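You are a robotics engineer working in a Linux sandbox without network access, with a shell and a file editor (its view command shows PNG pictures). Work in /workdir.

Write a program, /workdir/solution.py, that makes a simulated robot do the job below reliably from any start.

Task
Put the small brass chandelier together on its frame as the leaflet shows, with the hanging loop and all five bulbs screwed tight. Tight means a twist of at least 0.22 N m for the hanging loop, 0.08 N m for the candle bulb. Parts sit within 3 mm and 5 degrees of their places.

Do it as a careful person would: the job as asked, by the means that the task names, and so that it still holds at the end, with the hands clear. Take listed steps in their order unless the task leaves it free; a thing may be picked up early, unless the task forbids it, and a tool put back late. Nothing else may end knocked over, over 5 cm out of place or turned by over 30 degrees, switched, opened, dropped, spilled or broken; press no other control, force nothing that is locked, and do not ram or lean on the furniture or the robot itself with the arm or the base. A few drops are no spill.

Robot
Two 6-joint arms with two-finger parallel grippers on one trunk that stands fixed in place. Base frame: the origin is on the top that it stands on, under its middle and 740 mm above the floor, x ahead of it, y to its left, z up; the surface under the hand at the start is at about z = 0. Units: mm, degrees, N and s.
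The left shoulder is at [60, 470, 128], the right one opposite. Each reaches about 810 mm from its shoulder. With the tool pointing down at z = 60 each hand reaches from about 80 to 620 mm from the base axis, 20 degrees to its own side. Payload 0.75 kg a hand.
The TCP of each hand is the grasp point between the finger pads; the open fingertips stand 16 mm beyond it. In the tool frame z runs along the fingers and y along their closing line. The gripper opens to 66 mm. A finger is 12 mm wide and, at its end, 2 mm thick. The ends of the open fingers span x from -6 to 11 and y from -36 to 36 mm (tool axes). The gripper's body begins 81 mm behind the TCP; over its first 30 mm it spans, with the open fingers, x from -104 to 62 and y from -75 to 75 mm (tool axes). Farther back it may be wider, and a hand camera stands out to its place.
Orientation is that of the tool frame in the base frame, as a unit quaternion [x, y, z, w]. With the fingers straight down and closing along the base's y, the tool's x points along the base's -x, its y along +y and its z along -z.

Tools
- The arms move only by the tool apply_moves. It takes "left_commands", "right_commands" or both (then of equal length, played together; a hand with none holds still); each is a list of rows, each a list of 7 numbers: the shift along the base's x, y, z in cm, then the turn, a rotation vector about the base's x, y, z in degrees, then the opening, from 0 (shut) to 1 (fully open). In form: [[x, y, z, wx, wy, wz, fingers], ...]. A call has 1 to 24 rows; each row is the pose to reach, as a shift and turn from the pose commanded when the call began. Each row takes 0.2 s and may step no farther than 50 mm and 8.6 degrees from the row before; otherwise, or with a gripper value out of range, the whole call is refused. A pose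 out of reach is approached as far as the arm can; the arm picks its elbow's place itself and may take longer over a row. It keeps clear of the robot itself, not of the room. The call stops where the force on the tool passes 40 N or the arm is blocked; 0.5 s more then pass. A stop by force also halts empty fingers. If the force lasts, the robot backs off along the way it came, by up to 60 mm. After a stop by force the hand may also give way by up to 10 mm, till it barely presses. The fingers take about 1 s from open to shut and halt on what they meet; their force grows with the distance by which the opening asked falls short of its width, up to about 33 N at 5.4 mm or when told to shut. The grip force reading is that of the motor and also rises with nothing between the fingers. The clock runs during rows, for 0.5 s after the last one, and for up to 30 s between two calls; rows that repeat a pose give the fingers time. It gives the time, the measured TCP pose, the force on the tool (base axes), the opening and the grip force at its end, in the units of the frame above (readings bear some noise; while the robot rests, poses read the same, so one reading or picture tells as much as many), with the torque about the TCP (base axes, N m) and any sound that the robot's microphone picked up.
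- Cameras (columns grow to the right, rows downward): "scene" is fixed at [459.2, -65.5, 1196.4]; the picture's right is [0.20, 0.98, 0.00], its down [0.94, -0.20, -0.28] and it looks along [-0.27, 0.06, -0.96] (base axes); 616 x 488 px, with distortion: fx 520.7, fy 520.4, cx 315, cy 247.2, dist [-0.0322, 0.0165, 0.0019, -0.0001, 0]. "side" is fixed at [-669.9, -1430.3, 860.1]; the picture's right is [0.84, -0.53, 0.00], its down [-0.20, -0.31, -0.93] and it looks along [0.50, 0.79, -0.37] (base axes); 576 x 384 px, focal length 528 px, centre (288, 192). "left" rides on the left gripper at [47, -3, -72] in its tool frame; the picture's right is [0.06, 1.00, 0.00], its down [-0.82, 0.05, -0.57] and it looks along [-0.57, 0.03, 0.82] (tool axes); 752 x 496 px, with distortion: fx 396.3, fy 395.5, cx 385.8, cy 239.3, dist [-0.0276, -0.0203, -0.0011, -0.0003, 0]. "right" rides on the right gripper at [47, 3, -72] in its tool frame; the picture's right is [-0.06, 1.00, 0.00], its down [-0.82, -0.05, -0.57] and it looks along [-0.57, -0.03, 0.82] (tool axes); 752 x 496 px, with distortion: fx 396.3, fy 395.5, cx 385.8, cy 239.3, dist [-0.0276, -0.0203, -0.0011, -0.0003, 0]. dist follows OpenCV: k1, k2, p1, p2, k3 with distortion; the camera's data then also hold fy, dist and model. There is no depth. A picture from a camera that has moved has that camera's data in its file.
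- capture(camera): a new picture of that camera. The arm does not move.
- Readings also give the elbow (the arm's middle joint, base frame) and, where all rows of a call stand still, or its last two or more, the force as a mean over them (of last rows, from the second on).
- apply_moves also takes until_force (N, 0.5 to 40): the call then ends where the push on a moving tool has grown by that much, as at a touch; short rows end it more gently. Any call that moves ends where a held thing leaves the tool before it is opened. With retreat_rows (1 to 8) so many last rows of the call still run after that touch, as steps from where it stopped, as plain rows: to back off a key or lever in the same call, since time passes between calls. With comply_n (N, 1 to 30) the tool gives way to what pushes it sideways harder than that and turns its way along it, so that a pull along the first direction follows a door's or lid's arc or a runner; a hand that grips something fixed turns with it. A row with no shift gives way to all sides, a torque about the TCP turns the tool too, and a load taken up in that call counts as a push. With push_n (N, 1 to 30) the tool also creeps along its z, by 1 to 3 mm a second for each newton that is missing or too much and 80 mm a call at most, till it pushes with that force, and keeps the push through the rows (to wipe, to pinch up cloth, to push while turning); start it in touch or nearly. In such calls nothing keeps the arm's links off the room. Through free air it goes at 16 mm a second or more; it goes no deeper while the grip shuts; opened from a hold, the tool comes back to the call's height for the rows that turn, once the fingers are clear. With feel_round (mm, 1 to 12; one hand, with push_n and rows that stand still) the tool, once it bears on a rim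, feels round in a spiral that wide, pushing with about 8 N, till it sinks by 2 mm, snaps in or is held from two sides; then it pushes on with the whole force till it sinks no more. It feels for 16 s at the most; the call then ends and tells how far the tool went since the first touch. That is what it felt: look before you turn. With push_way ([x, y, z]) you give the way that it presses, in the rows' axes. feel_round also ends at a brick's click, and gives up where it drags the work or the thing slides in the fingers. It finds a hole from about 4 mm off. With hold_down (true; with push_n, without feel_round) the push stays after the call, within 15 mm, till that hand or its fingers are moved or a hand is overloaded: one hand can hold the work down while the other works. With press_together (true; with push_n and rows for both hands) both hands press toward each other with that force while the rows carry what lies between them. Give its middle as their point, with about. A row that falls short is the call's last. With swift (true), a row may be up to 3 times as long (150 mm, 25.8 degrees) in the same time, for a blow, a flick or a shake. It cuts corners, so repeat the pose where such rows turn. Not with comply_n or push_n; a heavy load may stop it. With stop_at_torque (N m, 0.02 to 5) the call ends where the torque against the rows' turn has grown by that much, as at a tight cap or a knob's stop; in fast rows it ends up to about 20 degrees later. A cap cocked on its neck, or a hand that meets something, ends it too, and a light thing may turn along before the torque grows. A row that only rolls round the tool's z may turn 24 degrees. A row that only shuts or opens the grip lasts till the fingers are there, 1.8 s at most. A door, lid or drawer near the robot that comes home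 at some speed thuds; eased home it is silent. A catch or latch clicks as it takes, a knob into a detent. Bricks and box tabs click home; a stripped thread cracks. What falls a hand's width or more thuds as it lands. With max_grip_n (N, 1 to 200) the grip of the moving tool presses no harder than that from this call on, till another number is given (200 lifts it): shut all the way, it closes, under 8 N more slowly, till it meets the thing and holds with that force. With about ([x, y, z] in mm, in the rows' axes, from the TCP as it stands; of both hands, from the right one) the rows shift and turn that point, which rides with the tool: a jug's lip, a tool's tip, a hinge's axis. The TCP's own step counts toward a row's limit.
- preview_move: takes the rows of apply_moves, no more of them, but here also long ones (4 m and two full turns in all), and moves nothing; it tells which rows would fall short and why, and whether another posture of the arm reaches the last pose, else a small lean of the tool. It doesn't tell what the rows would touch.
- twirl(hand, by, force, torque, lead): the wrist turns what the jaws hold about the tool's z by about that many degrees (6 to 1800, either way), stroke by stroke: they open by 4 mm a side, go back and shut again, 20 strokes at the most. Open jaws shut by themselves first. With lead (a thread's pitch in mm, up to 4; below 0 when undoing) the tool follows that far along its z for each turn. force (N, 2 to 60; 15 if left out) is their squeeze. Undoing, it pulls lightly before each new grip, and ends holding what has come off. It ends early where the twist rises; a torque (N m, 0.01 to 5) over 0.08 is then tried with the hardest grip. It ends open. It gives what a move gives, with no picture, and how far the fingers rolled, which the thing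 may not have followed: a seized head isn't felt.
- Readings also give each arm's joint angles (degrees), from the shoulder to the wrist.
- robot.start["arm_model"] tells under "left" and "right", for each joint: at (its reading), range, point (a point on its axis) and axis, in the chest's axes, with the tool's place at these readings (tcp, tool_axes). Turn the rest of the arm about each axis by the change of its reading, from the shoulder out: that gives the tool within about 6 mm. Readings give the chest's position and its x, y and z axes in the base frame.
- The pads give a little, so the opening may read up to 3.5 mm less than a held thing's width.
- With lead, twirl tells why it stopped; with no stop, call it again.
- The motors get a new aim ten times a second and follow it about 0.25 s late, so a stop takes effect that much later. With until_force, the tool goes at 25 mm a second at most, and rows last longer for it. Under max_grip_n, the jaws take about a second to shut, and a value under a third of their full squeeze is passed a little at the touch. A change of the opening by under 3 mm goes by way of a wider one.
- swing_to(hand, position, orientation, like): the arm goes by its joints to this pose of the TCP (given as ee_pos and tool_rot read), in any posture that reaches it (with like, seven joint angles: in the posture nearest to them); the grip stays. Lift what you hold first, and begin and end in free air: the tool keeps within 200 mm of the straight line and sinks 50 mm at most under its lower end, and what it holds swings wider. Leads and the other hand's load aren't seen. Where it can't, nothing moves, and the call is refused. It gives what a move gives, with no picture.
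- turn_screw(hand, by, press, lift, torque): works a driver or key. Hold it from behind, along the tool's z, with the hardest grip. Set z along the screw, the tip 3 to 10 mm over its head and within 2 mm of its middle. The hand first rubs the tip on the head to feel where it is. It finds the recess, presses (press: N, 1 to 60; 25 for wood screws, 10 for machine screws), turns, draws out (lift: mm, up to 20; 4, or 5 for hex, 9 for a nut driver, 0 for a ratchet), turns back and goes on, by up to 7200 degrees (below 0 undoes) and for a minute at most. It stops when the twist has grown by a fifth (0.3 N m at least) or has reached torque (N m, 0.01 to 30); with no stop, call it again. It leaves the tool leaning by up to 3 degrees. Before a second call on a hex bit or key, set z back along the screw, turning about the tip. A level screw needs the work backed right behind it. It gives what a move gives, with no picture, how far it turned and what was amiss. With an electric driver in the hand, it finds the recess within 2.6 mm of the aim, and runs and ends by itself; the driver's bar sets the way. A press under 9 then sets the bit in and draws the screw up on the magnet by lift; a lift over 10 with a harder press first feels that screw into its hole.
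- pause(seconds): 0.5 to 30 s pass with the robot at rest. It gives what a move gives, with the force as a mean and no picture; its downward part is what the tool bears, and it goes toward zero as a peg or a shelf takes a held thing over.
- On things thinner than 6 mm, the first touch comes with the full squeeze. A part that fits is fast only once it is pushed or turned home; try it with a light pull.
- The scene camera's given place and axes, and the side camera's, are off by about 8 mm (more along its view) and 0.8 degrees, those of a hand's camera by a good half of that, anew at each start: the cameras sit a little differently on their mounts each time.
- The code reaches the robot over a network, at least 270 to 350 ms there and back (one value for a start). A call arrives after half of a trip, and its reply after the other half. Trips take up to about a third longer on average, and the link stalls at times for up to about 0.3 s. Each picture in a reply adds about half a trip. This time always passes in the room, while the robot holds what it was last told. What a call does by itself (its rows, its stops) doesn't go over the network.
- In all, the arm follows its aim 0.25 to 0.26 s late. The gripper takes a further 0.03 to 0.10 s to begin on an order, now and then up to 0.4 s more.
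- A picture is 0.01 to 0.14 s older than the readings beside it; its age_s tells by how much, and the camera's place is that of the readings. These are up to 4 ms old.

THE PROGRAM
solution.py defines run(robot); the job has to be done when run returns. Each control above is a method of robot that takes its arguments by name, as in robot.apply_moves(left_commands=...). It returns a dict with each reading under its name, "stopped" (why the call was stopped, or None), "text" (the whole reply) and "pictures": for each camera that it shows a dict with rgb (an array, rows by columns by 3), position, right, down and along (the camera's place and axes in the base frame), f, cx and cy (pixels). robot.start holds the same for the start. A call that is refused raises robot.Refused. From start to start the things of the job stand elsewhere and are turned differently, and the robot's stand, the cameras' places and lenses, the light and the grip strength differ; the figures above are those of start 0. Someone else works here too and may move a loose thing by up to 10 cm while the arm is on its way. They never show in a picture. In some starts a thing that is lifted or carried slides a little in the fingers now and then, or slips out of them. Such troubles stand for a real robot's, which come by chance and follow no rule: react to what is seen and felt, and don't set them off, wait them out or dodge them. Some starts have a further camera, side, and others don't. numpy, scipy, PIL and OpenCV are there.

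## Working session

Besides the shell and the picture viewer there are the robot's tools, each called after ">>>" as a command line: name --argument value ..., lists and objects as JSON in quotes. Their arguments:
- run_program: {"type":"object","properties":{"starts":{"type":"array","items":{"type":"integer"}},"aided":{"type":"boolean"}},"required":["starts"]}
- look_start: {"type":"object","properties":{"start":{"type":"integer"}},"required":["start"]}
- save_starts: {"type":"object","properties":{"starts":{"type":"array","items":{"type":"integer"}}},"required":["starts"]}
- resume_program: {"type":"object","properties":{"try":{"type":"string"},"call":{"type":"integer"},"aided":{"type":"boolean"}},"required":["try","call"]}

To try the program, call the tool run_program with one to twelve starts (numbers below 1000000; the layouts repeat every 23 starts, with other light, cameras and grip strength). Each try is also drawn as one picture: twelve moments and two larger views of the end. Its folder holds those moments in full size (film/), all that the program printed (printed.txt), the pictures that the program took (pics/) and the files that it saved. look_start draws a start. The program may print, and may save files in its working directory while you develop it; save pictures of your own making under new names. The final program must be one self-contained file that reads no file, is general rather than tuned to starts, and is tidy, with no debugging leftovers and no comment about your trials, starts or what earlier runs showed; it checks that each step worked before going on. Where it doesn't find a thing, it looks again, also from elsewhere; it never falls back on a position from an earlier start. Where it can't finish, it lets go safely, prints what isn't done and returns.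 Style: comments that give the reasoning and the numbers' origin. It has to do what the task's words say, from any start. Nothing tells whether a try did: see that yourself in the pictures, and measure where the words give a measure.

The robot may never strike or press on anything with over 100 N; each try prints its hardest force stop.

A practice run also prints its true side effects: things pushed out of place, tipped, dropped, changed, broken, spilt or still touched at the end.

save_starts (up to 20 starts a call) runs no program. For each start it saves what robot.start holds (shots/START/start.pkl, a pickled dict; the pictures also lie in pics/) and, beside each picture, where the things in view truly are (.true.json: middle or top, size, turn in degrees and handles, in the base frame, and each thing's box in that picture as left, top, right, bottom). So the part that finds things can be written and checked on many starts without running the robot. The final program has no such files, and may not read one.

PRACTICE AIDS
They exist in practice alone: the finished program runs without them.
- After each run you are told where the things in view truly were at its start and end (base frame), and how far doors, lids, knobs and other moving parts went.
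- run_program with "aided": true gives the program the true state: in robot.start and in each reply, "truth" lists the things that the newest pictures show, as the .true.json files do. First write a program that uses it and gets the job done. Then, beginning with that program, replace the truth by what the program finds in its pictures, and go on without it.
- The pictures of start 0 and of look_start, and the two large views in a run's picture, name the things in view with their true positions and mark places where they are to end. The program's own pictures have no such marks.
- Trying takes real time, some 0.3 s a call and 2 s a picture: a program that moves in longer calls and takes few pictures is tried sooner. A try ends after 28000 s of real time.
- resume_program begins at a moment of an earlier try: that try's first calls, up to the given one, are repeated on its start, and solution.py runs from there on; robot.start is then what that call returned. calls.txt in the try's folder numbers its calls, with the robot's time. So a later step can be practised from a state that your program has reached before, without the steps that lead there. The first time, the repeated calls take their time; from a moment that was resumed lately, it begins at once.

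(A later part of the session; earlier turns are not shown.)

```bash
cd /workdir; cat src/40_vision.py src/50_arm.py src/60_plan.py
```

```text
# ------------------------------------------------------------------ vision
# Things are found and measured by laying their outlines over the edges in a picture. That needs
# no fixed colours or brightness, which differ from camera to camera.

# Corners of one finger (tool axes; y counts outward from its pad).
FINGER = np.array([(x, y, z) for z, xs, ys in ((17, (-3, 8), (0, 3)), (-30, (-23, 20), (3, 18)),
                                               (-52, (-33, 28), (4, 27)), (-66, (-26, 22), (4, 27)))
                   for x in xs for y in ys], float)


def camera_pose(shot):
    """The camera's pose as the robot gives it."""
    axes = np.array([shot["right"], shot["down"], shot["along"]], float).T
    return pose(shot["position"], Rotation.from_matrix(axes).as_rotvec(degrees=True))


def sample(image, pixels):
    at = pixels.astype(np.float32)
    return cv2.remap(image, at[..., 0], at[..., 1], cv2.INTER_LINEAR)


class Picture:
    def __init__(self, shot):
        self.given = self.T = camera_pose(shot)
        self.arm = None
        self.focal = np.array([shot["f"], shot.get("fy") or shot["f"]])
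        self.centre = np.array([shot["cx"], shot["cy"]])
        self.dist = np.zeros(5) if shot.get("dist") is None else np.array(shot["dist"], float)
        # The root evens out grain and contrast between light and shade. Colour differences are
        # weighted up, as they mark the edge of a thing better than its shading does.
        r, g, b = np.moveaxis(cv2.GaussianBlur(16 * np.sqrt(shot["rgb"] + np.float32(4)), (0, 0), 0.7), -1, 0)
        self.tones = np.dstack([(r + g + b) / 3, 2.5 * (r - g), 1.5 * (g - b)])
        self.free = np.pad(np.ones(np.array(r.shape) - 8, np.float32), 4)
        self.grains = {}

    def bare(self):
        """The same without its pixels."""
        out = copy.copy(self)
        out.tones = out.free = out.grains = None
        return out

    def twin(self):
        """The same, to blank more of it."""
        out = copy.copy(self)
        out.free, out.grains = self.free.copy(), {}
        return out

    @property
    def eye(self):
        return self.T[:3, 3]

    def project(self, points):
        T = self.T.astype(points.dtype)
        x, y, depth = (T[:3, :3].T @ (points.reshape(-1, 3) - T[:3, 3]).T).reshape(3, *points.shape[:-1])
        # The lens model folds back far outside the picture, so points out there are pinned.
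        x, y = np.clip([x, y] / np.maximum(depth, 1e-3), -1.2, 1.2)
        k1, k2, p1, p2, k3, fx, fy, cx, cy = map(float, [*self.dist, *self.focal, *self.centre])
        r2 = x * x + y * y
        scale = 1 + r2 * (k1 + r2 * (k2 + r2 * k3)) + 2 * (p1 * y + p2 * x)
        return np.stack([(x * scale + p2 * r2) * fx + cx, (y * scale + p1 * r2) * fy + cy], -1)

    def blank(self, points, margin):
        """Leaves out the part of the picture that a convex thing with these corners covers."""
        p = (points - self.eye) @ self.T[:3, :3]
        hull = cv2.convexHull((p[:, :2] / np.maximum(p[:, 2:], 2) * self.focal + self.centre).astype(np.int32))
        cv2.fillPoly(self.free, [hull], 0)
        cv2.polylines(self.free, [hull], True, 0, 2 * margin + 1)
        self.grains = {}

    def blank_balls(self, middles, radii):
        """The same for a set of balls."""
        x, y, depth = ((middles - self.eye) @ self.T[:3, :3]).T
        radii = np.broadcast_to(radii, depth.shape)
        ahead = 1.2 * depth > np.max([abs(x), abs(y), radii], 0)
        for pixel, radius in zip(self.project(middles[ahead]), (radii / depth)[ahead] * self.focal[0]):
            cv2.circle(self.free, (int(pixel[0]), int(pixel[1])), int(radius) + 2, 0, -1)

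    def shows(self, points):
        return sample(self.free, self.project(points).reshape(-1, points.shape[-2], 2)).reshape(points.shape[:-1]) > 0.9

    def grain(self, blur):
        """Edge direction at each pixel as (cos, sin) of twice its angle, near length 1 on a clear edge."""
        if blur not in self.grains:
            smooth = cv2.GaussianBlur(self.tones, (0, 0), 0.8)
            gx, gy = cv2.Sobel(smooth, -1, 1, 0) / 8, cv2.Sobel(smooth, -1, 0, 1) / 8
            field = np.dstack([(gx * gx - gy * gy).sum(2), 2 * (gx * gy).sum(2)])
            field *= (self.free / (np.linalg.norm(field, axis=2) + 16))[..., None]
            self.grains[blur] = cv2.GaussianBlur(field, (0, 0), blur)
        return self.grains[blur]

    def outline(self, shape, T, others=(), spacing=4):
        """Points of the shape's outline that nothing hides, at least spacing pixels apart, and their tangents."""
        eye = put(inv(T), self.eye[None])[0]
        lines = np.concatenate([piece.outline(eye) for piece in shape.pieces])
        sight = lines[:, 0] - eye
        run = np.cumsum(np.linalg.norm(np.cross(lines[:, 1], sight), axis=1) / (sight ** 2).sum(1)) * self.focal[0]
        lines = lines[np.diff(run // spacing, prepend=0) > 0] @ T[:3, :3].T
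        lines[:, 0] += T[:3, 3]
        for other, U in [(shape, T), *others]:
            lines = lines[~other.hides(U, lines[:, 0] + 0.4 * lines[:, 2], self.eye)]
        return lines[:, 0], lines[:, 1]

    def crossing(self, points, tangents):
        """Pixels of outline points, and the direction across the outline there."""
        pixels = self.project(points)
        way = unit(self.project(points + 0.2 * tangents) - pixels)
        return pixels, way[..., ::-1] * [1, -1]

    def edges(self, pixels, across, reach):
        """How far across from each pixel the likeliest edge lies, and how strong it is."""
        s = np.arange(-reach - 1, reach + 1.1, 0.5)
        line = pixels[:, None] + s[:, None] * across[:, None]
        tones = sum(sample(self.tones, line + side * across[:, None, ::-1] * [1, -1]) for side in (-1.2, 0, 1.2)) / 3
        change = np.linalg.norm(tones[:, 2:] - tones[:, :-2], axis=2) * (sample(self.free, line)[:, 1:-1] > 0.9)
        a, b, c, s = change[:, :-2], change[:, 1:-1], change[:, 2:], s[2:-2]
        peaks = b * ((b >= a) & (b > c))
        best = np.arange(len(b)), (peaks * np.exp(-(s / reach) ** 2)).argmax(1)
        between_samples = 0.25 * (a - c)[best] / np.minimum((a - 2 * b + c)[best], -1e-6)
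        return s[best[1]] + np.clip(between_samples, -0.5, 0.5), peaks[best]


def match(picture, shape, T, tries, blur, others=()):
    """How well the edges follow the shape at each of the poses tries (all near T), and how much
    of its outline is in view there; both are 1 at the most."""
    points, tangents = picture.outline(shape, T, others, spacing=max(3, 2 * blur))
    if len(points) < 5:
        return np.zeros((2, len(tries)))
    few = slice(0, None, len(points) // 150 + 1)
    x, y = picture.crossing(points[few], tangents[few])[1].T
    pixels = picture.project(put(tries.astype(np.float32), put(inv(T), points[few]).astype(np.float32)))
    grain = sample(picture.grain(blur), pixels).reshape(len(tries), -1)
    return grain @ np.c_[x * x - y * y, 2 * x * y].ravel() / len(x), sample(picture.free, pixels).mean(1)


class Fit:
    """Moves a shape from the pose T till its outline lies on the edges in all the pictures.

    spread: how far (3 shifts, 3 turns; in the axes of pivot and about it) it may lie from guess.
    reaches: how many pixels to either side each round looks for an edge."""

    def __init__(self, pictures, shape, T, pivot, spread, reaches, others=(), guess=None):
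        guess = T if guess is None else guess
        step = between(np.eye(4), inv(pivot) @ T @ inv(guess) @ pivot)
        for reach in reaches:
            self.T = pivot @ pose(step[:3], step[3:]) @ inv(pivot) @ guess
            self.sureness = np.diag(1 / np.square(spread, dtype=float))
            pull = -self.sureness @ step
            self.seen = self.hits = 0
            for picture in pictures:
                points, tangents = picture.outline(shape, self.T, others)
                if len(points) == 0:
                    continue
                free = picture.shows(points)
                if not free.any():
                    continue
                points = points[free]
                pixels, across = picture.crossing(points, tangents[free])
                off, strength = picture.edges(pixels, across, reach)
                shift = np.stack([((picture.project(points + 0.1 * axis) - pixels) * across).sum(1) * 10
                                  for axis in pivot[:3, :3].T], 1)
                slope = np.c_[shift, np.radians(np.cross(put(inv(pivot), points) - step[:3], shift))]
                # Faint edges count little, and so do those that disagree with the rest. Neighbouring
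                # points err together, so each is trusted to 2 pixels only.
                weight = np.clip((strength - 2) / 8, 0, 1) / (1 + (off / max(0.7, reach / 4)) ** 2) ** 2 / 4
                self.sureness += slope.T @ (slope * weight[:, None])
                pull += slope.T @ (weight * off)
                self.seen += len(points)
                self.hits += int(((abs(off) < 1.2) & (strength > 3)).sum())
            step = step + np.linalg.solve(self.sureness, pull)
        self.T = pivot @ pose(step[:3], step[3:]) @ inv(pivot) @ guess
        self.share = self.hits / max(self.seen, 1)


def grid(*axes):
    return np.stack(np.meshgrid(*axes, indexing="ij"), -1).reshape(-1, len(axes))


def span(half, step):
    return np.arange(-round(half / step), round(half / step) + 1) * step


def poses(steps):
    """Poses from rows of a shift and a rotation vector."""
    T = np.tile(np.eye(4), (len(steps), 1, 1))
    T[:, :3, :3], T[:, :3, 3] = Rotation.from_rotvec(steps[:, 3:], degrees=True).as_matrix(), steps[:, :3]
    return T


# -------------------------------------------------------------------- arms

# Friction lets each joint trail its aim by about this much (degrees). The aim is set that far ahead.
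PLAY = np.array([0.11, 0.55, 0.42, 0.11, 0.16, 0.12])
FULL_WIDTH = 66.0
# How far each error of an arm may be from zero: foot shift and lean, joint zeros, camera shift and turn.
ERROR_SPREAD = np.array([5, 5, 5, 0.4, 0.4, 0.7, 0.7, 0.7, 2, 2, 3, 4.5, 4.5, 4.5, 0.45, 0.45, 0.45])


def hold_up(q):
    """The aim at which the soft joints rest at q under the arm's weight (fitted to aims and readings)."""
    upper, fore, roll, bend = np.radians([q[..., 1] + 11, q[..., 1] + q[..., 2], q[..., 3], q[..., 4]])
    sin, cos, none = np.sin, np.cos, 0 * upper
    sag = [none, 0.75 * sin(upper) + 0.5 * sin(fore), 0.5 * sin(fore), -0.55 * sin(fore) * sin(roll) * sin(bend),
           0.3 * (sin(fore) * cos(roll) * cos(bend) + cos(fore) * sin(bend)), none]
    return q - np.stack(sag, -1)


class Arm:
    """One arm. Its readings are off by up to a centimetre and some degrees, but in a fixed way;
    error holds what is known of that, and all poses here are the true ones."""

    def __init__(self, robot, hand):
        self.robot, self.hand = robot, hand
        self.error = NO_ERROR
        self.opening = 1.0
        self.held = None
        self.wary = False  # it has met something unknown on its last way
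        self.take(robot.start)
        self.aim = hold_up(self.q)
        self.mount = inv(self.reading) @ camera_pose(robot.start["pictures"][hand])
        self.view = self.develop(robot.start["pictures"][hand])  # tells what the open fingers leave free

    def take(self, reply):
        self.reply = reply
        self.reading = read_pose(self.hand, reply)
        # The pose is read more finely than the joints, but tells them only away from a straight elbow or wrist.
        coarse, fine = read_joints(self.hand, reply), inverse(self.hand, self.reading)
        self.q = fine if abs(fine - coarse).max() < 0.5 else coarse
        self.width = reply[self.hand + "_grip_width"]
        self.force = np.array(reply.get(self.hand + "_mean force", reply[self.hand + "_wrist_force"]))
        self.moment = np.array(reply[self.hand + "_moment"])

    def true(self, q, error):
        """Turns a pose as read at the joint angles q into the true one."""
        return forward(self.hand, q, error) @ inv(forward(self.hand, q))

    @property
    def tool(self):
        return self.true(self.q, self.error) @ self.reading

    def lens(self, error):
        """The camera's true pose in the tool frame."""
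        return moved(self.mount, error[11:])

    def joints_for(self, T):
        return inverse(self.hand, T, self.error)

    def send(self, aims, **options):
        """Takes the joints' aim through these values, one a row. Returns why it stopped, or None."""
        for first in range(0, len(aims), 24):
            before, self.aim = self.aim, aims[first:first + 24][-1]
            start, *targets = forward(self.hand, np.array([before, *aims[first:first + 24]]))
            steps = [between(start, T) for T in targets]
            rows = [[*map(float, step[:3] / 10), *map(float, step[3:]), float(self.opening)] for step in steps]
            try:
                self.take(self.robot.apply_moves(**{self.hand + "_commands": rows}, **options))
            except self.robot.Refused as refusal:
                self.aim = before
                raise Trouble(f"a move of the {self.hand} arm was refused: {refusal}")
            stopped = self.reply["stopped"] or ("out of reach" if "out of reach" in self.reply["text"] else None)
            if stopped:
                self.aim = hold_up(self.q)
                self.wait(1)  # fingers that have lost their part need that long to show it
            if self.held:
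                self.held.T = self.tool @ self.held.in_hand
                if self.width < 1:
                    thing, self.held = self.held, None
                    raise Lost(thing)
            if stopped:
                return stopped

    def wait(self, seconds):
        self.take(self.robot.pause(seconds=seconds))

    def glide(self, aims, speed=40, **options):
        """Takes the aim along a chain of values, at most speed mm and 8 degrees a row."""
        chain = [self.aim]
        for aim in aims:
            chain += list(np.linspace(chain[-1], aim, int(abs(aim - chain[-1]).max() / 0.1) + 2)[1:])
        T = forward(self.hand, np.array(chain))
        cost = np.maximum(np.linalg.norm(np.diff(T[:, :3, 3], axis=0), axis=1) / speed,
                          np.linalg.norm(np.diff(T[:, :3, :3], axis=0), axis=(1, 2)) / (2 ** 0.5 * np.radians(8)))
        cost = np.r_[0, np.cumsum(cost)]
        rows = np.searchsorted(cost, np.linspace(0, cost[-1], int(cost[-1]) + 2)[1:-1])
        return self.send([chain[k] for k in rows] + [chain[-1]] * 2, **options)

    def follow(self, path, speed=40, touching=False, **options):
        """Goes along a path of joint angles, which ends in free air unless touching is set."""
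        lead, aims = np.clip(self.aim - hold_up(self.q), -PLAY, PLAY), []
        for a, b in zip([self.q, *path], path):
            lead = lead + (PLAY * np.sign(b - a) - lead) * np.clip(abs(b - a) / 0.2 - 0.3, 0, 1)
            aims.append(hold_up(b) + lead)
        stopped = self.glide(aims, speed, **options)
        if not touching:
            # A free joint rests within its play of the aim; any more is an error of the reckoned aim.
            self.aim = hold_up(self.q) + np.clip(self.aim - hold_up(self.q), -PLAY, PLAY)
        return stopped

    def straight(self, goal, start=None):
        """Joint path on which the tool goes straight to the pose goal."""
        start = self.tool if start is None else start
        step = between(start, goal)
        count = int(max(np.linalg.norm(step[:3]) / 10, np.linalg.norm(step[3:]) / 3)) + 1
        return self.joints_for(np.array([moved(start, step * k / count) for k in range(1, count + 1)]))

    def settle(self, goal, within=0.7, point=np.zeros(3), tries=5):
        """Corrects in free air till a point that rides with the tool is that near its goal."""
        for _ in range(tries):
            off = np.linalg.norm(put(goal, point[None]) - put(self.tool, point[None]))
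            near = off < within and np.linalg.norm(between(self.tool, goal)[3:]) < max(0.8, within)
            if near or self.follow([self.joints_for(goal)]):
                return

    def grip(self, width, force=200):
        """Sets the fingers to a width; 0 shuts them, with at most the given force."""
        self.opening = min(1.0, width / FULL_WIDTH)
        self.send([self.aim], max_grip_n=force)

    def shut(self, force):
        self.grip(0, force)
        self.wait(0.5)

    def relax(self):
        """Takes the aim back to where the hand is, so that it presses on nothing."""
        self.glide([hold_up(self.q)], speed=15)

    def feel_round(self):
        """Presses down, and spirals outward if the held part bears on a rim."""
        self.send([self.aim] * 2, push_n=6, feel_round=4, push_way=[0, 0, -1])
        self.aim = hold_up(self.q)

    def picture(self):
        shot = self.robot.capture(camera=self.hand)["pictures"][self.hand]
        return self.develop(shot)

    def develop(self, shot):
        """A picture of the hand's camera, with its true pose and without the fingers."""
        picture = Picture(shot)
        picture.arm, picture.q, picture.reading = self, self.q, self.reading
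        picture.T = self.camera(picture, self.error)
        for side in (-1, 1):
            corners = (FINGER + [0, self.width / 2, 0]) * [1, side, 1]
            picture.blank(put(picture.T @ inv(self.lens(self.error)), corners), 4)
        return picture

    def camera(self, picture, error):
        return self.true(picture.q, error) @ picture.reading @ self.lens(error)


# ---------------------------------------------------------------- planning
# The arm is a set of balls (x, y, z, radius), the room a cloud of points on all surfaces.

def row(start, end, count, radius):
    return np.c_[np.linspace(start, end, count), np.full(count, radius)]


# One finger (y outward from its pad) tapers from 10 x 2 mm at its end to 60 x 22 mm at its root.
FINGER_BALLS = np.vstack([row([x0, y, z], [x1, y, z], n, r) for z, x0, x1, y, n, r in (
    (14, -1, 6, 1.5, 3, 2), (8, -3, 7, 2.5, 3, 3), (0, -5, 7, 4, 3, 4), (-10, -9, 9, 6, 3, 5.5),
    (-22, -13, 10, 9, 3, 7.5), (-36, -17, 13, 12, 3, 10), (-52, -22, 17, 15, 3, 12), (-68, -14, 10, 15, 2, 13))])
BODY_BALLS = np.vstack([
    row([-18, -62, -94], [-18, 62, -94], 6, 21), row([14, -62, -94], [14, 62, -94], 6, 21),  # the fingers' rail
    row([-90, -15, -116], [-90, 15, -116], 2, 27), row([-62, -15, -122], [-62, 15, -122], 2, 27),  # bracket
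    row([-5, 0, -125], [0, 0, -200], 4, 38), [[50, 0, -80, 15], [36, 0, -95, 15]]])  # motors, camera
FOREARM_BALLS = row([0, 0, -300], [0, 0, -35], 8, 38)
UPPER_ARM_BALLS = row([-60, 0, -230], [-45, 0, 0], 7, 38)
# The robot's own fixed parts: the foot of an arm, and the mast, which leans away from the work.
ARM_FOOT = Lathe([(0, 0), (105, 0), (105, 8), (70, 10), (70, 80), (55, 85), (55, 165), (0, 165)])
MAST = Lathe([(0, 0), (54, 0), (54, 50), (42, 55), (35, 120), (10, 200), (10, 600), (0, 600)])
ROBOT_FIXED = np.vstack([MAST.skin[::3], *[ARM_FOOT.skin[::4] + SHOULDER[hand] * [1, 1, 0] for hand in HANDS]])
# The robot refuses to take a hand nearer to an arm's foot than about this (mapped with preview_move).
FOOT_GUARD = Lathe([(0, 0), (117, 0), (117, 85), (66, 87), (66, 200), (0, 200)])
GUARDS = np.vstack([FOOT_GUARD.skin[::3] + SHOULDER[hand] * [1, 1, 0] for hand in HANDS])
# The arms stay near the table: there is a wall behind it and other work to its left.
FAR_BOUND, LEFT_BOUND, RIGHT_BOUND = 680.0, 700.0, -850.0


def reachable(q):
    return ((q > JOINT_LOW) & (q < JOINT_HIGH)).all(-1)


def arm_balls(arm, q, width):
    """Middles and radii of the balls of hand, forearm and upper arm, at joint angles q (n, 6)."""
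    T = links(arm.hand, q, arm.error)
    finger = FINGER_BALLS + [0, width / 2, 0, 0]
    hand = np.vstack([finger, finger * [1, -1, 1, 1], BODY_BALLS])
    return [(put(U, balls[:, :3]), balls[:, 3]) for U, balls in ((T[5], hand), (T[2], FOREARM_BALLS),
                                                                 (T[1], UPPER_ARM_BALLS))]


class Room:
    """What an arm has to keep clear of. floor: the height below which anything may be."""

    def __init__(self, arm, other_balls, clouds, floor):
        self.arm, self.floor = arm, floor
        shell = unit(grid(*[(-1, 0, 1)] * 3))
        for middles, radii in other_balls:
            clouds = [*clouds, (middles[0, :, None] + (radii[:, None, None] + 15) * shell).reshape(-1, 3)]
        self.tree = cKDTree(np.vstack([*clouds, ROBOT_FIXED, GUARDS]), compact_nodes=False)

    def gap(self, middles, radii, limit):
        """Least gap between the room and each set of balls, up to limit."""
        x, y, z = np.moveaxis(middles, -1, 0)
        inside = np.min([FAR_BOUND - x, LEFT_BOUND - y, y - RIGHT_BOUND, z - self.floor], 0)
        gaps = np.minimum(inside - radii, limit).min(1)
        for k in (radii < 14, radii >= 14):
            if k.any():
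                far = self.tree.query(middles[:, k], distance_upper_bound=limit + radii[k].max())[0]
                gaps = np.minimum(gaps, (far - radii[k]).min(1))
        return gaps

    def clearance(self, q, width, load=None, limit=25):
        """Least gap at each of the joint angles q (n, 6), -99 out of reach. load: points that ride with the tool."""
        gaps = np.full(len(q), -99.0)
        ok = reachable(q)
        if ok.any():
            hand, forearm, upper = arm_balls(self.arm, q[ok], width)
            found = [self.gap(*hand, limit), self.gap(*forearm, limit)]
            # The hand against its own upper arm, and its bracket against its own forearm. The arm
            # knows itself well, so a fifth of the usual gap will do.
            for some, other, spare in ((slice(0, None, 3), upper, 0), (slice(-10, -6), forearm, 22)):
                apart = np.linalg.norm(hand[0][:, some, None] - other[0][:, None], axis=-1)
                found.append(5 * ((apart - hand[1][some, None] - other[1]).min((1, 2)) + spare))
            if load is not None:
                points = put(forward(self.arm.hand, q[ok], self.arm.error), load)
                found.append(self.gap(points, np.full(len(load), 2.0), limit))
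            gaps[ok] = np.min(found, 0)
        return gaps

    def route(self, goal, width, load, rng, margin=20):
        """A joint path from where the arm is to the joint angles goal, by the shortest free chain of
        waypoints that are strewn above both ends and toward the shoulder."""
        arm = self.arm
        ends = np.array([np.clip(arm.q, JOINT_LOW + 0.1, JOINT_HIGH - 0.1), goal])
        end_gaps = self.clearance(ends, width, load, margin + 2)
        end_places = forward(arm.hand, ends, arm.error)

        def free(a, b, margin):
            q = np.linspace(a, b, int(abs(b - a).max() / 1.5) + 2)
            places = forward(arm.hand, q, arm.error)[:, None, :3, 3]
            # Near its ends the path may be as tight as the ends are.
            need = (end_gaps - 2 + 0.2 * np.linalg.norm(places - end_places[:, :3, 3], axis=2)).min(1)
            return (self.clearance(q, width, load, margin) >= np.minimum(need, margin)).all()

        if free(*ends, margin):
            return [goal]
        for count, wide, margin in ((60, 1, margin), (150, 2, margin), (250, 2, margin / 2)):
            T = end_places[rng.integers(2, size=count)]
            steps = rng.normal(size=(count, 6)) * rng.random((count, 1)) * [60, 60, 0, 4, 4, 30] * wide
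            steps[:, :2] += (SHOULDER[arm.hand] - T[:, :3, 3])[:, :2] * 0.6 * rng.random((count, 1)) ** 2
            steps[:, 2] = rng.uniform(0, 260, count)
            q = arm.joints_for(np.array([moved(U, step) for U, step in zip(T, steps)]))
            q = np.clip(q, JOINT_LOW + 1, JOINT_HIGH - 1)
            nodes = np.vstack([ends, q[self.clearance(q, width, load, margin) >= min(margin, end_gaps.min())]])
            cost = np.linalg.norm((nodes[:, None] - nodes) * [2, 2, 2, 1, 1, 0.5], axis=2) + 10
            tried = set()
            for _ in range(4 * count):
                before = dijkstra(cost, indices=1, return_predecessors=True)[1]
                if before[0] < 0:
                    break
                chain = [0]
                while chain[-1] != 1:
                    chain.append(before[chain[-1]])
                for i, j in zip(chain, chain[1:]):
                    if (i, j) not in tried and not free(nodes[i], nodes[j], margin):
                        cost[i, j] = cost[j, i] = 0
                        break
                    tried.add((i, j))
                else:
                    return list(nodes[chain[1:]])
        raise Trouble(f"the {arm.hand} arm finds no free way")


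def hand_pose(yaw, pitch):
    """The tool pointing down, then tipped forward by pitch toward the compass direction yaw.
    Its camera is then behind and under it."""
    return spin(2, yaw) @ spin(1, 180 - np.asarray(pitch))
```

```bash
cd /workdir; cat src/70_site.py src/75_search.py
```

```text
# ------------------------------------------------------------ the workplace

class Thing:
    def __init__(self, kind, T):
        self.kind, self.shape, self.T = kind, SHAPES[kind], T
        self.place = None  # the place on the frame that it is on
        self.lift = self.how = self.grip = self.in_hand = self.spare_spot = None  # set when it is picked up


class Site:
    """What is known of the workplace, and the ways of looking at it and moving about in it."""

    def __init__(self, robot):
        self.robot = robot
        self.rng = np.random.default_rng(0)
        self.left, self.right = self.arms = [Arm(robot, hand) for hand in HANDS]
        self.frame = self.first_frame = None
        self.frame_fixed = False
        self.sightings = []
        self.things = []
        self.floor = 0.0

    # -- moving

    def other(self, arm):
        return self.right if arm is self.left else self.left

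    def parked(self, arm):
        """Joint angles that take the arm up and aside, out of the way of the other one."""
        side = np.sign(SHOULDER[arm.hand][1])
        return inverse(arm.hand, pose([230, 400 * side, 340]) @ hand_pose(-20 * side, 25))

    def room(self, arm, without=None, other_q=None):
        """The arm's surroundings but for one thing, with the other arm parked or at other_q."""
        clouds = [put(thing.T, thing.shape.skin) for thing in self.things if thing not in (arm.held, without)]
        if self.frame is not None:
            clouds.append(put(self.frame, FRAME.skin))
        other = self.other(arm)
        other_q = self.parked(other) if other_q is None else other_q
        return Room(arm, arm_balls(other, other_q[None], other.width), clouds, self.floor)

    def load(self, arm):
        return None if arm.held is None else put(arm.held.in_hand, arm.held.shape.skin[::12])

    def margin(self, arm):
        """The gap kept in free moves; wide while the arm's errors are little known."""
        return 20 if sum(picture.arm is arm for picture, _, _ in self.sightings) > 2 else 35

    def travel(self, arm, q):
        """Takes the arm through free air to the joint angles q."""
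        for _ in range(3):
            room = self.room(arm, other_q=self.other(arm).q)
            way = room.route(q, arm.width, self.load(arm), self.rng, self.margin(arm))
            stopped = arm.follow(way, speed=10 if arm.wary else 40)
            arm.wary = np.linalg.norm(arm.tool[:3, 3] - forward(arm.hand, q, arm.error)[:3, 3]) > 12
            if not arm.wary:
                return
            # The robot tells of a lost part only at the next move, which that cuts short.
            if stopped and stopped != "out of reach" and "left the tool" not in stopped:
                raise Trouble(f"the {arm.hand} arm was stopped: {stopped}")
        raise Trouble(f"the {arm.hand} arm does not get where it should")

    def park(self, arm):
        if abs(arm.q - self.parked(arm)).max() > 5:
            self.travel(arm, self.parked(arm))
        if arm.opening < 1 and not arm.held:
            arm.grip(FULL_WIDTH)

    def park_both(self):
        for arm in sorted(self.arms, key=lambda arm: -abs(arm.tool[1, 3])):
            self.park(arm)

    # -- finding the frame, and the arms' errors by it

    def overviews(self):
        """Pictures of the table's middle, as many as are asked for: by the fixed cameras, then by each hand."""
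        self.park_both()
        for camera in [name for name in ("scene", "side") if name in self.robot.start["pictures"]]:
            picture = Picture(self.robot.capture(camera=camera)["pictures"][camera])
            picture.robot = self.body()
            yield picture
        for arm, side in zip(self.arms, (1, -1)):
            self.travel(arm, arm.joints_for(pose([190, 150 * side, 360]) @ hand_pose(-50 * side, -5)))
            picture = arm.picture()
            picture.robot = self.body(arm)
            self.park(arm)
            yield picture

    def find_frame(self):
        """Tries the frame at every place within the arms' reach; it looks the same every 72 degrees.
        Returns the picture that shows it."""
        tile = poses(grid(span(48, 4), span(48, 4), [0], [0], [0], [0]))
        for picture in self.overviews():
            # A hand's camera is nearer and may be turned by some degrees, which shows as a lean of the frame.
            blur, lean, reaches = (1.2, 0.1, (4, 3, 3, 2)) if picture.arm is None else (2.5, 4, range(12, 1, -1))
            found = []
            for x, y, yaw in grid([200, 300, 400, 500], span(100, 100), span(32, 8)):
                T = pose([x, y, 0], [0, 0, yaw])
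                score = match(picture, FRAME, T, tile @ T, blur)[0]
                found.append((score.max(), tile[score.argmax()] @ T))
            T = max(found, key=lambda pair: pair[0])[1]
            fit = Fit([picture], FRAME, T, T, [10, 10, 4 * lean, lean, lean, 5], reaches)
            note("overview", fit.T[:3, 3], between(np.eye(4), fit.T)[3:], fit.seen, fit.share)  #DBG
            if fit.share > 0.55 and fit.hits > 80:
                self.frame = self.first_frame = pose([*fit.T[:2, 3], 0], [0, 0, between(np.eye(4), fit.T)[5]])
                return picture
        raise Trouble("the frame is not found")

    def blockers(self, but=None):
        return [(thing.shape, thing.T) for thing in self.things if thing is not but]

    def sight_frame(self, picture):
        """Measures the frame in a hand's picture and learns the arm's errors from that."""
        arm, T = picture.arm, self.frame
        known = sum(other.arm is arm for other, _, _ in self.sightings)
        others = self.blockers()
        if known < 5:
            # The camera may still be turned by some degrees from where it is thought to be.
            doubt = 7 if known == 0 else 4
            steps = grid([0], [0], span(12, 12), span(doubt, 0.6), span(doubt, 0.6), span(doubt, 2.3))
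            tries = picture.T @ poses(steps) @ inv(picture.T) @ T
            T = tries[match(picture, FRAME, T, tries, 2.5, others)[0].argmax()]
        reaches = (10, 8, 6, 5, 4, 3, 3) if known < 5 else (6, 4, 3, 3)
        fit = Fit([picture], FRAME, T, picture.T, [15, 15, 15, 5, 5, 5], reaches, others, guess=self.frame)
        if fit.hits < 120 or fit.share < 0.6:
            return False
        self.sightings.append((picture.bare(), inv(picture.T) @ fit.T, np.linalg.cholesky(fit.sureness).T))
        self.calibrate(arm)
        picture.T = arm.camera(picture, arm.error)
        return True

    def calibrate(self, arm):
        """The errors of the arm, and at first the frame's place, that best explain all sightings of the frame."""
        arms = [arm] if self.frame_fixed else self.arms

        def frame(x):
            return self.frame if self.frame_fixed else moved(self.first_frame, np.r_[x[-3:-1], 0, 0, 0, x[-1]])

        def misfit(x):
            errors = dict(zip(arms, x[:-3].reshape(-1, len(NO_ERROR))))
            out = [x / np.r_[np.tile(ERROR_SPREAD, len(arms)), 15, 15, 2]]
            for picture, seen, weight in self.sightings:
                if picture.arm in errors:
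                    camera = picture.arm.camera(picture, errors[picture.arm])
                    off = weight @ between(np.eye(4), inv(camera) @ frame(x) @ inv(seen))
                    out.append(off / (1 + off @ off / 25) ** 0.25)  # a wrong sighting must not spoil the rest
            return np.concatenate(out)

        x = np.r_[np.concatenate([one.error for one in arms]), between(self.first_frame, self.frame)[[0, 1, 5]]]
        x = least_squares(misfit, x, method="lm", max_nfev=8 * len(x)).x
        self.frame = frame(x)
        for one, error in zip(arms, x[:-3].reshape(-1, len(NO_ERROR))):
            one.error = error

    # -- looking

    def body(self, but=None):
        """The robot as sets of balls, but for the hand of one arm."""
        return [(ROBOT_FIXED, 10.0)] + [(middles[0], radii) for arm in self.arms
                                        for middles, radii in arm_balls(arm, arm.q[None], arm.width)[arm is but:]]

    def look(self, arm, picture=None):
        picture = picture or arm.picture()
        picture.robot = self.body(arm)
        picture.sighted = self.sight_frame(picture)
        return picture

    def outlooks(self, arm, points, count=1500):
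        """Free poses of the arm: their joint angles, the camera's place, and which points it sees from there."""
        rng = self.rng
        T = hand_pose(rng.uniform(-180, 180, count), rng.uniform(-35, 35, count)) @ spin(0, rng.uniform(-20, 20, count))
        lens = arm.lens(arm.error)
        aim = points[rng.integers(len(points), size=count)] + rng.normal(size=(count, 3)) * [40, 40, 0]
        T[:, :3, 3] = aim - (T @ lens)[:, :3, 2] * rng.uniform(170, 450, (count, 1)) - (T @ lens)[:, :3, 3]
        q = arm.joints_for(T)
        free = self.room(arm).clearance(q, arm.width, self.load(arm), 45) > self.margin(arm)
        keep = free & (abs(T[:, 0, 3] - 330) < 230)
        cameras = T[keep] @ lens
        view = arm.view
        return q[keep], cameras[:, :3, 3], view.shows(put(view.T @ inv(cameras), points))

    def learn_arm(self, arm, count=5):
        """Looks at the frame from postures that differ as much as they can."""
        points = put(self.frame, FRAME.skin[::200])
        q, _, seen = self.outlooks(arm, points, 4000)
        q = q[seen.mean(1) > min(0.7, np.quantile(seen.mean(1), 0.8))]
        used, pictures = [arm.q], []
        for _ in range(2 * count):
            apart = np.linalg.norm((q[:, None] - used) * [1.5, 1.5, 1.5, 1, 1, 0.5], axis=2)
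            used.append(q[(apart.min(1) - 0.4 * apart[:, -1]).argmax()])
            self.travel(arm, used[-1])
            pictures.append(self.look(arm))
            if sum(picture.sighted for picture in pictures) == count:
                return pictures
        raise Trouble(f"the {arm.hand} camera does not see the frame")



# -------------------------------------------------------- finding the parts

STOCK = {"bulb": 5, "column": 1, "crown": 1, "loop": 1, "sleeve": 5}
TALLEST = SHAPES["leaflet"].skin[:, 2].max()  # of all on the table
# Points over the part of the table that a hand can reach.
TABLE = grid(np.arange(0, 560, 50.0), span(500, 50), [25.0])
TABLE = TABLE[cKDTree(ROBOT_FIXED[:, :2]).query(TABLE[:, :2])[0] > 10]


def tipped(kind, tilts, yaws):
    """Poses in which the part rests on the table, tipped by these angles and with its middle over the origin."""
    shape, out = SHAPES[kind], []
    for T in spin(0, np.array(tilts, float)):
        x, y, _ = put(T, shape.middle[None])[0]
        out.extend(spin(2, yaws) @ pose([-x, -y, -put(T, shape.skin)[:, 2].min()]) @ T)
    return np.array(out)


HALF_TURN, FULL_TURN = np.arange(0, 180, 15.0), np.arange(0, 360, 15.0)
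STANDING = {"bulb": pose([0, 0, 8])[None], "column": pose()[None], "crown": pose()[None],
            "loop": spin(2, HALF_TURN), "sleeve": pose()[None]}
# The tilts are those of the long sides of each part's convex outline.
LYING = {"bulb": tipped("bulb", [80], FULL_TURN), "column": tipped("column", [85, 101], FULL_TURN),
         "crown": np.r_[tipped("crown", [55], FULL_TURN), tipped("crown", [180], [0])],
         "loop": tipped("loop", [101], FULL_TURN), "sleeve": tipped("sleeve", [90], HALF_TURN)}


def likely(pictures, shape, rests, points, step, count):
    """The poses near the points at which the edges in the pictures best follow the shape's outline,
    with their scores, best first. rests: the ways it may stand or lie; step: the search grid's."""
    shifts = grid(span(12 * step, step), span(12 * step, step), [0], [0], [0], [0])
    tile, found = poses(shifts), []
    for x, y in points[0, :2] + np.unique(np.round((points - points[0])[:, :2] / (25 * step)), axis=0) * 25 * step:
        near = [picture for picture in pictures if picture.shows(shifts[::4, :3] + [x, y, shape.middle[2]]).any()]
        for T in pose([x, y, 0]) @ rests if near else ():
            tries = tile @ T
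            score, seen = np.sum([match(picture, shape, T, tries, 1 + step / 3) for picture in near], 0)
            score = score / (seen + 1)  # what few pictures show counts less
            for _ in range(3):
                k = score.argmax()
                found.append((score[k], tries[k]))
                score[np.linalg.norm(shifts - shifts[k], axis=1) < 8 * step] = 0
    best = []
    for score, T in sorted(found, key=lambda pair: -pair[0]):
        if len(best) < count and all(np.linalg.norm((T - U)[:2, 3]) > 8 * step for _, U in best):
            best.append((score, T))
    return best


class Search(Site):
    def uncluttered(self, picture):
        """The picture without the robot, the frame and what is on it, and the leaflet."""
        out = picture.twin()
        out.blank_balls(put(self.frame, FRAME.skin[::3]), 4.0)
        for middles, radii in picture.robot:
            out.blank_balls(middles, radii)
        for thing in self.things:
            if thing.place or thing.kind == "leaflet":
                out.blank(put(thing.T, thing.shape.skin[::5]), 2)
        return out

    def look_over(self, arm, points, most):
        """Takes pictures till each of the points has been seen from three sides."""
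        q, eyes, seen = self.outlooks(arm, points)
        sight = eyes[:, None] - points
        worth = seen * np.clip(1.6 - np.linalg.norm(sight, axis=2) / 450, 0, 1)
        need, pictures = np.full(len(points), 2.2), []
        while len(q) and len(pictures) < most and (need > 0).mean() > 0.1:
            gain = worth @ need.clip(0) ** 2
            k = (gain / (1 + np.linalg.norm(q - arm.q, axis=1) / 600)).argmax()
            self.travel(arm, q[k])
            pictures.append(self.look(arm))
            shown = self.uncluttered(pictures[-1]).shows(points)
            need -= worth[k] * np.where(shown, 1, 0.3)
            # Looking again along nearly the same line tells little more.
            worth = worth * np.where(seen[k] & ((unit(sight) * unit(sight[k])).sum(2) > np.cos(np.radians(18))), 0.2, 1)
        return pictures

    def look_round(self, points, most):
        """Each hand looks over those of the points that lie on its side."""
        pictures = []
        self.park_both()
        for arm in self.arms:
            own = points[points[:, 1] * SHOULDER[arm.hand][1] >= 0]
            if len(own) > len(points) / 5:
                pictures += self.look_over(arm, own, most)
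                self.park(arm)
        return pictures

    def find_leaflet(self, pictures=()):
        """It stands beyond the frame's middle, turned more or less to the robot."""
        shape, points = SHAPES["leaflet"], TABLE[(TABLE[:, 0] > 400) & (abs(TABLE[:, 1]) < 400)]
        others = [(FRAME, self.frame), *self.blockers()]
        for _ in range(3):
            if pictures:
                views = [self.uncluttered(picture) for picture in pictures]
                score, T = likely(views, shape, spin(2, span(48, 4) - 90), points + [50, 0, 0], 8, 1)[0]
                # A printed line runs 6 mm inside each side, and a fit that starts near it may stay there.
                fit = max([Fit(pictures, shape, T @ pose([x, 0, 0]), T, [20, 20, 1, 0.3, 0.3, 4], (8, 8, 6, 6, 4, 4),
                               others, guess=T) for x in (0, -8, 8)], key=lambda fit: fit.hits)
                # A camera that sees little of the frame may be some millimetres from where it is thought to be.
                checks = [Fit([picture], shape, fit.T, picture.T, [2, 2, 2, 0.4, 0.4, 0.4], (8, 6, 4), others)
                          for picture in pictures]
                note("leaflet", score, fit.T[:2, 3], np.degrees(np.arctan2(fit.T[1, 0], fit.T[0, 0])), fit.seen, fit.share, sum(check.hits for check in checks) / max(1, sum(check.seen for check in checks)))  #DBG
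                if sum(check.hits for check in checks) > max(150, 0.75 * sum(check.seen for check in checks)):
                    self.things.append(Thing("leaflet", fit.T))
                    return self.things[-1]
            self.floor = TALLEST
            pictures = [*pictures, *self.look_round(points + [0, 0, 100], 3)]
            self.floor = 0.0
        raise Trouble("the leaflet is not found")

    def middle(self, thing):
        return put(thing.T, thing.shape.middle[None])[0]

    def loose(self, *kinds):
        return [thing for thing in self.things if thing.kind in kinds and not thing.place]

    def missing(self):
        counts = {kind: count - sum(thing.kind == kind for thing in self.things) for kind, count in STOCK.items()}
        return {kind: count for kind, count in counts.items() if count > 0}

    def refit(self, pictures, thing):
        """Fits a thing that rests on the table; only one that lies may be tilted otherwise than thought."""
        tilt = 0.3 if thing.T[2, 2] > 0.9 else 5
        return Fit(pictures, thing.shape, thing.T, pose(self.middle(thing)), [4, 4, 0.2 + tilt / 3, tilt, tilt, 15],
                   (5, 4, 3, 3, 3), [(FRAME, self.frame), *self.blockers(thing)])

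    def seek(self, pictures, views, rests, points):
        """Adds those of the missing parts that rest near the points in one of these ways."""
        fits = []
        for kind in self.missing():
            shape = SHAPES[kind]
            for score, T in likely(views, shape, rests[kind], points, 3, STOCK[kind] + 3):
                if score > 0.15:
                    for score, T in likely(views, shape, rests[kind], put(T, shape.middle[None]), 1, 1):
                        fits.append((self.refit(pictures, Thing(kind, T)), kind, score))
        for fit, kind, score in sorted(fits, key=lambda found: -found[0].share):
            thing = Thing(kind, fit.T)
            apart = all(np.linalg.norm(self.middle(thing) - self.middle(other)) > 22 for other in self.things
                        if other.kind in STOCK)
            # Of a true part's outline over four fifths lie on edges, of a chance likeness under two thirds.
            if fit.share > 0.66 and fit.hits > 35 and score > 0.22 and apart and kind in self.missing():
                note("found", kind, self.middle(thing), "up", thing.T[2, 2], "score", score, fit.seen, fit.share)  #DBG
                self.add(thing, views)
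            elif apart and fit.share > 0.45:  #DBG
                note("  not", kind, self.middle(thing), "up", thing.T[2, 2], "score", score, fit.seen, fit.share)  #DBG

    def add(self, thing, views):
        self.things.append(thing)
        for view in views:
            view.blank(put(thing.T, thing.shape.skin[::5]), 0)

    def identify(self, pictures, points):
        """Forgets the loose things that the pictures no longer show, and seeks those that are missing."""
        views = [self.uncluttered(picture) for picture in pictures]
        for thing in self.loose(*STOCK, "holder"):
            fit = self.refit(pictures, thing)
            if fit.seen > 60 and fit.share < 0.45:
                note("gone", thing.kind, thing.T[:3, 3], fit.seen, fit.share)  #DBG
                self.things.remove(thing)
        self.seek(pictures, views, STANDING, points)
        bulbs = [thing.T[:3, 3] for thing in self.loose("bulb") if thing.T[2, 2] > 0.9]
        if bulbs and not self.loose("holder"):
            for _, T in likely(views, SHAPES["holder"], spin(2, span(90, 3)), np.mean(bulbs, 0)[None], 3, 1):
                fit = self.refit(pictures, Thing("holder", T))
                note("holder", fit.T[:3, 3], fit.seen, fit.share)  #DBG
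                if fit.share > 0.5:
                    self.add(Thing("holder", fit.T), views)
        self.seek(pictures, views, LYING, points)

    def survey(self, near=None):
        """Looks for all missing parts, first near a point if one is given, then everywhere and from new sides."""
        pictures = []
        for reach in (150, 300, np.inf, np.inf) if near is not None else (np.inf,) * 3:
            points = TABLE if near is None else TABLE[np.linalg.norm((TABLE - near)[:, :2], axis=1) < reach]
            self.park_both()
            self.floor = SHAPES["bulb"].skin[:, 2].max() + 10  # the tallest loose part, in its holder
            pictures = pictures[-14:] + self.look_round(points, 7)
            self.floor = 0.0
            for picture in pictures:
                picture.T = picture.arm.camera(picture, picture.arm.error)
            self.frame_fixed = True
            self.identify(pictures, points)
            if not self.missing():
                return
        raise Stuck("not found: " + ", ".join(self.missing()))

    def begin(self):
        """Finds the frame, learns the arms' errors, and finds the leaflet, the one tall thing in the way."""
        self.floor = TALLEST
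        overview, pictures = self.find_frame(), []
        for arm in self.arms:
            pictures += self.learn_arm(arm)
            self.park(arm)
        for picture in pictures:
            picture.T = picture.arm.camera(picture, picture.arm.error)
        overview.T = self.frame @ inv(self.first_frame) @ overview.T
        note("frame", self.frame[:3, 3], [int(picture.sighted) for picture in pictures])  #DBG
        self.find_leaflet([overview, *pictures])
```

```bash
cd /workdir; cat src/85_leaflet.py src/90_job.py; cat w/mk.py w/ed.py
```

```text
# ------------------------------------------------- a leaflet that is in the way

BOARD = pose([0, -96, 2]) @ spin(0, -30)  # x along the leaflet's board, z up its slope
# Of the 5 cm and 30 degrees that the leaflet may end out of place, some is kept for it to slip in the fingers.
MOST_SHIFT, MOST_TURN = 36, 25


def leaflet_gap(T, points):
    """How far the points stay outside the leaflet at the pose(s) T, at the least."""
    planes = SHAPES["leaflet"].pieces[0].planes
    return (put(inv(T), points) @ planes[:, :3].T + planes[:, 3]).max(-1).min(-1)


class Mover(Hands):
    def way_out(self, leaflet, home, work):
        """Poses that draw the leaflet out from under the frame along its length, turn it, and
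        bring it back near home where it leaves most room for the work. Also the end that leads."""
        others = np.vstack([put(self.frame, FRAME.skin[::10]),
                            *[put(T, shape.skin[::20]) for shape, T in self.blockers(leaflet)]])
        steps = grid(span(MOST_SHIFT, 4), span(MOST_SHIFT, 4), [0], [0], [0], span(MOST_TURN, 2.5))
        goals = home @ poses(steps[np.linalg.norm(steps[:, :2], axis=1) <= MOST_SHIFT])
        goal = max(goals, key=lambda T: min(leaflet_gap(T, work) - 30, leaflet_gap(T, others), 10)
                   - 0.05 * np.linalg.norm(between(home, T)))
        end = -np.sign(put(inv(leaflet.T), self.frame[None, :3, 3])[0, 0])
        for out in range(0, 130, 10):
            first = leaflet.T @ pose([end * out, 0, 0])
            second = goal @ pose([end * max(0, end * (inv(goal) @ first)[0, 3]), 0, 0])
            legs = (leaflet.T, first), (first, second), (second, goal)
            way = np.array([moved(A, between(A, B) * k) for A, B in legs for k in np.linspace(0, 1, 9)[1:]])
            if leaflet_gap(way[7:], others).min() > min(12, leaflet_gap(goal, others) - 1):
                note("leaflet way", out, between(home, goal), leaflet_gap(goal, work), leaflet_gap(goal, others))  #DBG
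                return way, end
        raise Trouble("the leaflet is in the way and can't be moved")

    def drag(self, leaflet, way, end):
        """Pinches the leaflet's board deeply at one end and slides it along the way."""
        grips = np.array([BOARD @ pose([end * 185, 0, height]) @ spin(1, -end * (90 + tilt)) @ spin(2, roll)
                          for height, tilt, roll in grid(np.arange(90, 280, 20), np.arange(0, 70, 10), [0, 180])])
        grips = grips[leaflet_gap(np.eye(4), put(grips, BODY_BALLS[:, :3])) > 32]
        chain = [leaflet.T @ grips @ pose([0, 0, -65]), *(np.array([leaflet.T, *way[3::4]])[:, None] @ grips),
                 way[-1] @ grips @ pose([0, 0, -65])]
        # The lower the grip, the less the leaflet tips.
        scores = np.array([rate(self.room(arm, leaflet), chain, FULL_WIDTH) - grips[:, 2, 3] / 30 for arm in self.arms])
        if scores.max() < -50:
            raise Trouble("neither hand finds a grip on the leaflet")
        arm, grip = self.arms[scores.max(1).argmax()], grips[scores.max(0).argmax()]
        note("leaflet grip", arm.hand, grip[:3, 3], grip[:3, 2], grip[:3, 0], scores.max())  #DBG
        self.travel(arm, arm.joints_for(leaflet.T @ grip @ pose([0, 0, -65])))
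        arm.follow(arm.straight(leaflet.T @ grip), speed=15)
        arm.settle(leaflet.T @ grip, 2)
        arm.shut(200)
        note(" shut", arm.width, between(leaflet.T @ grip, arm.tool))  #DBG
        if 0.5 < arm.width < 8:
            arm.follow(arm.joints_for(way @ grip), speed=10, touching=True, until_force=15)
            note(" dragged", arm.width, between(way[-1] @ grip, arm.tool), arm.force, arm.moment * 100)  #DBG
            arm.relax()
            leaflet.T = arm.tool @ inv(grip)
        arm.grip(FULL_WIDTH)
        arm.follow(arm.straight(arm.tool @ pose([0, 0, -65])), speed=15)
        self.park(arm)

    def make_room(self):
        """Moves the leaflet a little if it stands over a socket or too near one for the fingers."""
        leaflet = self.loose("leaflet")[0]
        work = put(self.frame @ np.array(SOCKETS), grid([0], [0], np.arange(CUP_TOP, 260, 20))).reshape(-1, 3)
        home = leaflet.T
        for _ in range(4):
            off = between(home, leaflet.T)
            note("leaflet off", off, leaflet_gap(leaflet.T, work))  #DBG
            if leaflet_gap(leaflet.T, work) > 22 and np.linalg.norm(off[:2]) < 44 and abs(off[5]) < 28:
                return
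            self.drag(leaflet, *self.way_out(leaflet, home, work))
            self.things.remove(leaflet)
            leaflet = self.find_leaflet()
        raise Trouble("the leaflet stays in the way")


# ----------------------------------------------------------------- the job

class Job(Mover):
    def places(self):
        """The leaflet's steps in their order. Of like parts, the one for the farthest socket goes
        first, so that the hand need not reach over those that are in."""
        def on_stem(name, kind, seat, rest):
            return Place(name, kind, self.frame @ pose([0, 0, seat]), STEM_TOP, rest)

        crown = HUB_TOP + SHAPES["column"].skin[:, 2].max()
        loop = crown + SHAPES["crown"].skin[:, 2].max()
        # The loop's thread takes hold 1 mm down the stem. A bulb sinks 6 mm and is then turned 7.5 mm deeper.
        places = [on_stem("column", "column", HUB_TOP, HUB_TOP), on_stem("crown", "crown", crown, crown),
                  on_stem("hanging loop", "loop", loop, STEM_TOP - 1)]
        for kind, seat, rest in (("sleeve", CUP_TOP, CUP_TOP), ("bulb", SOCKET_TOP - 13.5, SOCKET_TOP - 6)):
            side = np.mean([thing.T[1, 3] for thing in self.loose(kind)])
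            shoulder = SHOULDER["left" if side > 0 else "right"]
            sockets = sorted(self.frame @ np.array(SOCKETS), key=lambda T: -np.linalg.norm(T[:3, 3] - shoulder))
            places += [Place(f"{kind} {k + 1}", kind, raised(T, seat), SOCKET_TOP, rest) for k, T in enumerate(sockets)]
        return places

    def inspect(self, place, thing):
        """Looks at the place from several sides, and tells whether the part is on it, at whatever height."""
        self.park_both()
        points = put(place.seat, thing.shape.skin[::40])
        arm = min(self.arms, key=lambda arm: np.linalg.norm(SHOULDER[arm.hand] - points[0]))
        pictures, others = self.look_over(arm, points, 4), [(FRAME, self.frame), *self.blockers(thing)]
        fits = []
        for turn in spin(2, HALF_TURN if thing.kind == "loop" else [0]):
            tries = np.array([place.at(z) @ turn for z in np.arange(place.seat[2, 3], place.mouth + 1, 0.5)])
            score = sum(match(picture, thing.shape, tries[0], tries, 1.5, others)[0] for picture in pictures)
            T = tries[np.argmax(score)]
            fits.append(Fit(pictures, thing.shape, T, T, [1, 1, 2, 3, 3, 8], (5, 4, 3, 3), others))
        fit = max(fits, key=lambda fit: fit.share)
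        note(" inspect", between(place.seat, fit.T), len(pictures), fit.seen, fit.share)  #DBG
        if fit.share > 0.6:
            thing.T = fit.T
        return fit.share > 0.6

    def is_home(self, place, thing):
        """Within the task's 3 mm and 5 degrees, less what the measure may be off."""
        return abs(thing.T[2, 3] - place.seat[2, 3]) < 2 and angle_between(thing.T[:3, 2], UP) < 4

    def shift_part(self, place):
        """A part that no hand can bring straight to its place is set down elsewhere. If no hand can
        grip it, the parts that crowd it are; if there are none, it is pushed into the open."""
        parts = self.loose(place.kind)
        crowd = [thing for thing in self.loose("crown", "loop", "sleeve") if thing not in parts
                 and np.linalg.norm(self.middle(thing) - self.middle(parts[0])) < 110]
        way, goal = self.choose_shift(place, parts)
        if way is None:
            way, goal = self.choose_shift(place, crowd)
        if way is None:
            arm, thing, *stroke = self.choose_push(place)
            self.push(arm, thing, *stroke)
            raise Lost(thing)
        arm, thing = way[:2]
        self.pick(place, *way)
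        thing.spare_spot = goal
        self.set_down(arm)
        if 0.9 < goal[2, 2] < 0.99:
            thing.T = pose([*goal[:2, 3], 0]) @ spin(2, np.degrees(np.arctan2(goal[1, 0], goal[0, 0])))
        if not self.spot(arm, thing):
            raise Lost(thing)

    def try_step(self, place):
        arm = None
        if self.missing():
            self.survey()
        if place.thing is None:
            way = self.choose_grip(place)
            if way is None:
                self.shift_part(place)
                raise Trouble("a part had to be set down elsewhere first")
            arm = way[0]
            self.pick(place, *way)
            self.put_on(arm, place)
        thing, threaded = place.thing, place.kind in THREADS
        if threaded:
            arm = self.screw(place)
        if not (arm and self.spot(arm, thing) and self.is_home(place, thing)):
            if not self.inspect(place, thing):
                raise Lost(thing)
            if thing.T[2, 3] > place.rest + (-1.5 if threaded else 2):
                thing.place = place.thing = None  # to be taken off and put on anew
            if place.thing is None or not self.is_home(place, thing) or (threaded and not arm):
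                raise Trouble(f"the {thing.kind} is not home, or not tight")
        note("DONE", place.name, between(place.seat, thing.T))  #DBG
        thing.T = place.seat @ spin(2, between(place.seat, thing.T)[5])
        place.done = True

    def find_again(self, place, thing):
        """A part that has left the fingers over the frame may have dropped onto its place."""
        thing.place = place.thing = None
        last = thing.T[:3, 3]
        thing.T = place.at(place.mouth)  # the hand keeps clear of it there
        if last[2] > CUP_TOP - 20 and self.inspect(place, thing):
            if thing.T[2, 3] < place.rest + 2 and angle_between(thing.T[:3, 2], UP) < 4:
                thing.place, place.thing = place, thing
        else:
            self.things.remove(thing)
            self.survey(last)

    def free_hands(self):
        for arm in self.arms:
            if arm.held:
                self.set_down(arm)

    def do_step(self, place):
        lost = None
        for _ in range(14):
            try:
                self.free_hands()
                if lost:
                    thing, lost = lost, None
                    self.find_again(place, thing)
                return self.try_step(place)
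            except Stuck:
                raise
            except Trouble as trouble:
                print(f"{place.name}: {trouble}")
                lost = trouble.thing if isinstance(trouble, Lost) else lost
        raise Trouble(f"the {place.name} could not be fitted")


def run(robot):
    job, places = Job(robot), []
    try:
        job.begin()
        job.survey()
        places = job.places()
        job.make_room()
        for place in places:
            job.do_step(place)
        print("The chandelier is put together.")
    except Trouble as trouble:
        print(f"Stopped: {trouble}. Not done:", ", ".join(place.name for place in places if not place.done) or "all")
    try:
        job.free_hands()
        job.park_both()
    except Trouble as trouble:
        print(f"The hands could not be taken away: {trouble}")
# mk.py [experiment.py|-] [state.pkl]  : debug build ; mk.py final : tidy build
import sys,glob,json,pickle,numpy as np
src=''.join(open(f).read() for f in sorted(glob.glob('/workdir/src/[0-9]*.py')))
if sys.argv[1:]==['final']:
    out=''.join(l for l in src.splitlines(True) if '#DBG' not in l)
else:
    S=json.loads(json.dumps(pickle.load(open(sys.argv[2],'rb')),default=lambda a:a.tolist())) if len(sys.argv)>2 else None
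    out=src+'\n'+open('/workdir/w/xl2.py').read()+f'STATE={S!r}\n'+(open(sys.argv[1]).read() if sys.argv[1:] and sys.argv[1]!='-' else '')
    if S: print('resume at',S['n'])
open('/workdir/solution.py','w').write(out); compile(out,'solution.py','exec')
def sub(p,*pairs):
    p='/workdir/src/'+p; s=open(p).read()
    for a,b in pairs:
        assert a in s,(p,a); s=s.replace(a,b,1)
    open(p,'w').write(s)
def cut(p,a,b,new):
    p='/workdir/src/'+p; s=open(p).read(); i=s.index(a); j=s.index(b,i) if b else len(s); open(p,'w').write(s[:i]+new+s[j:])
```

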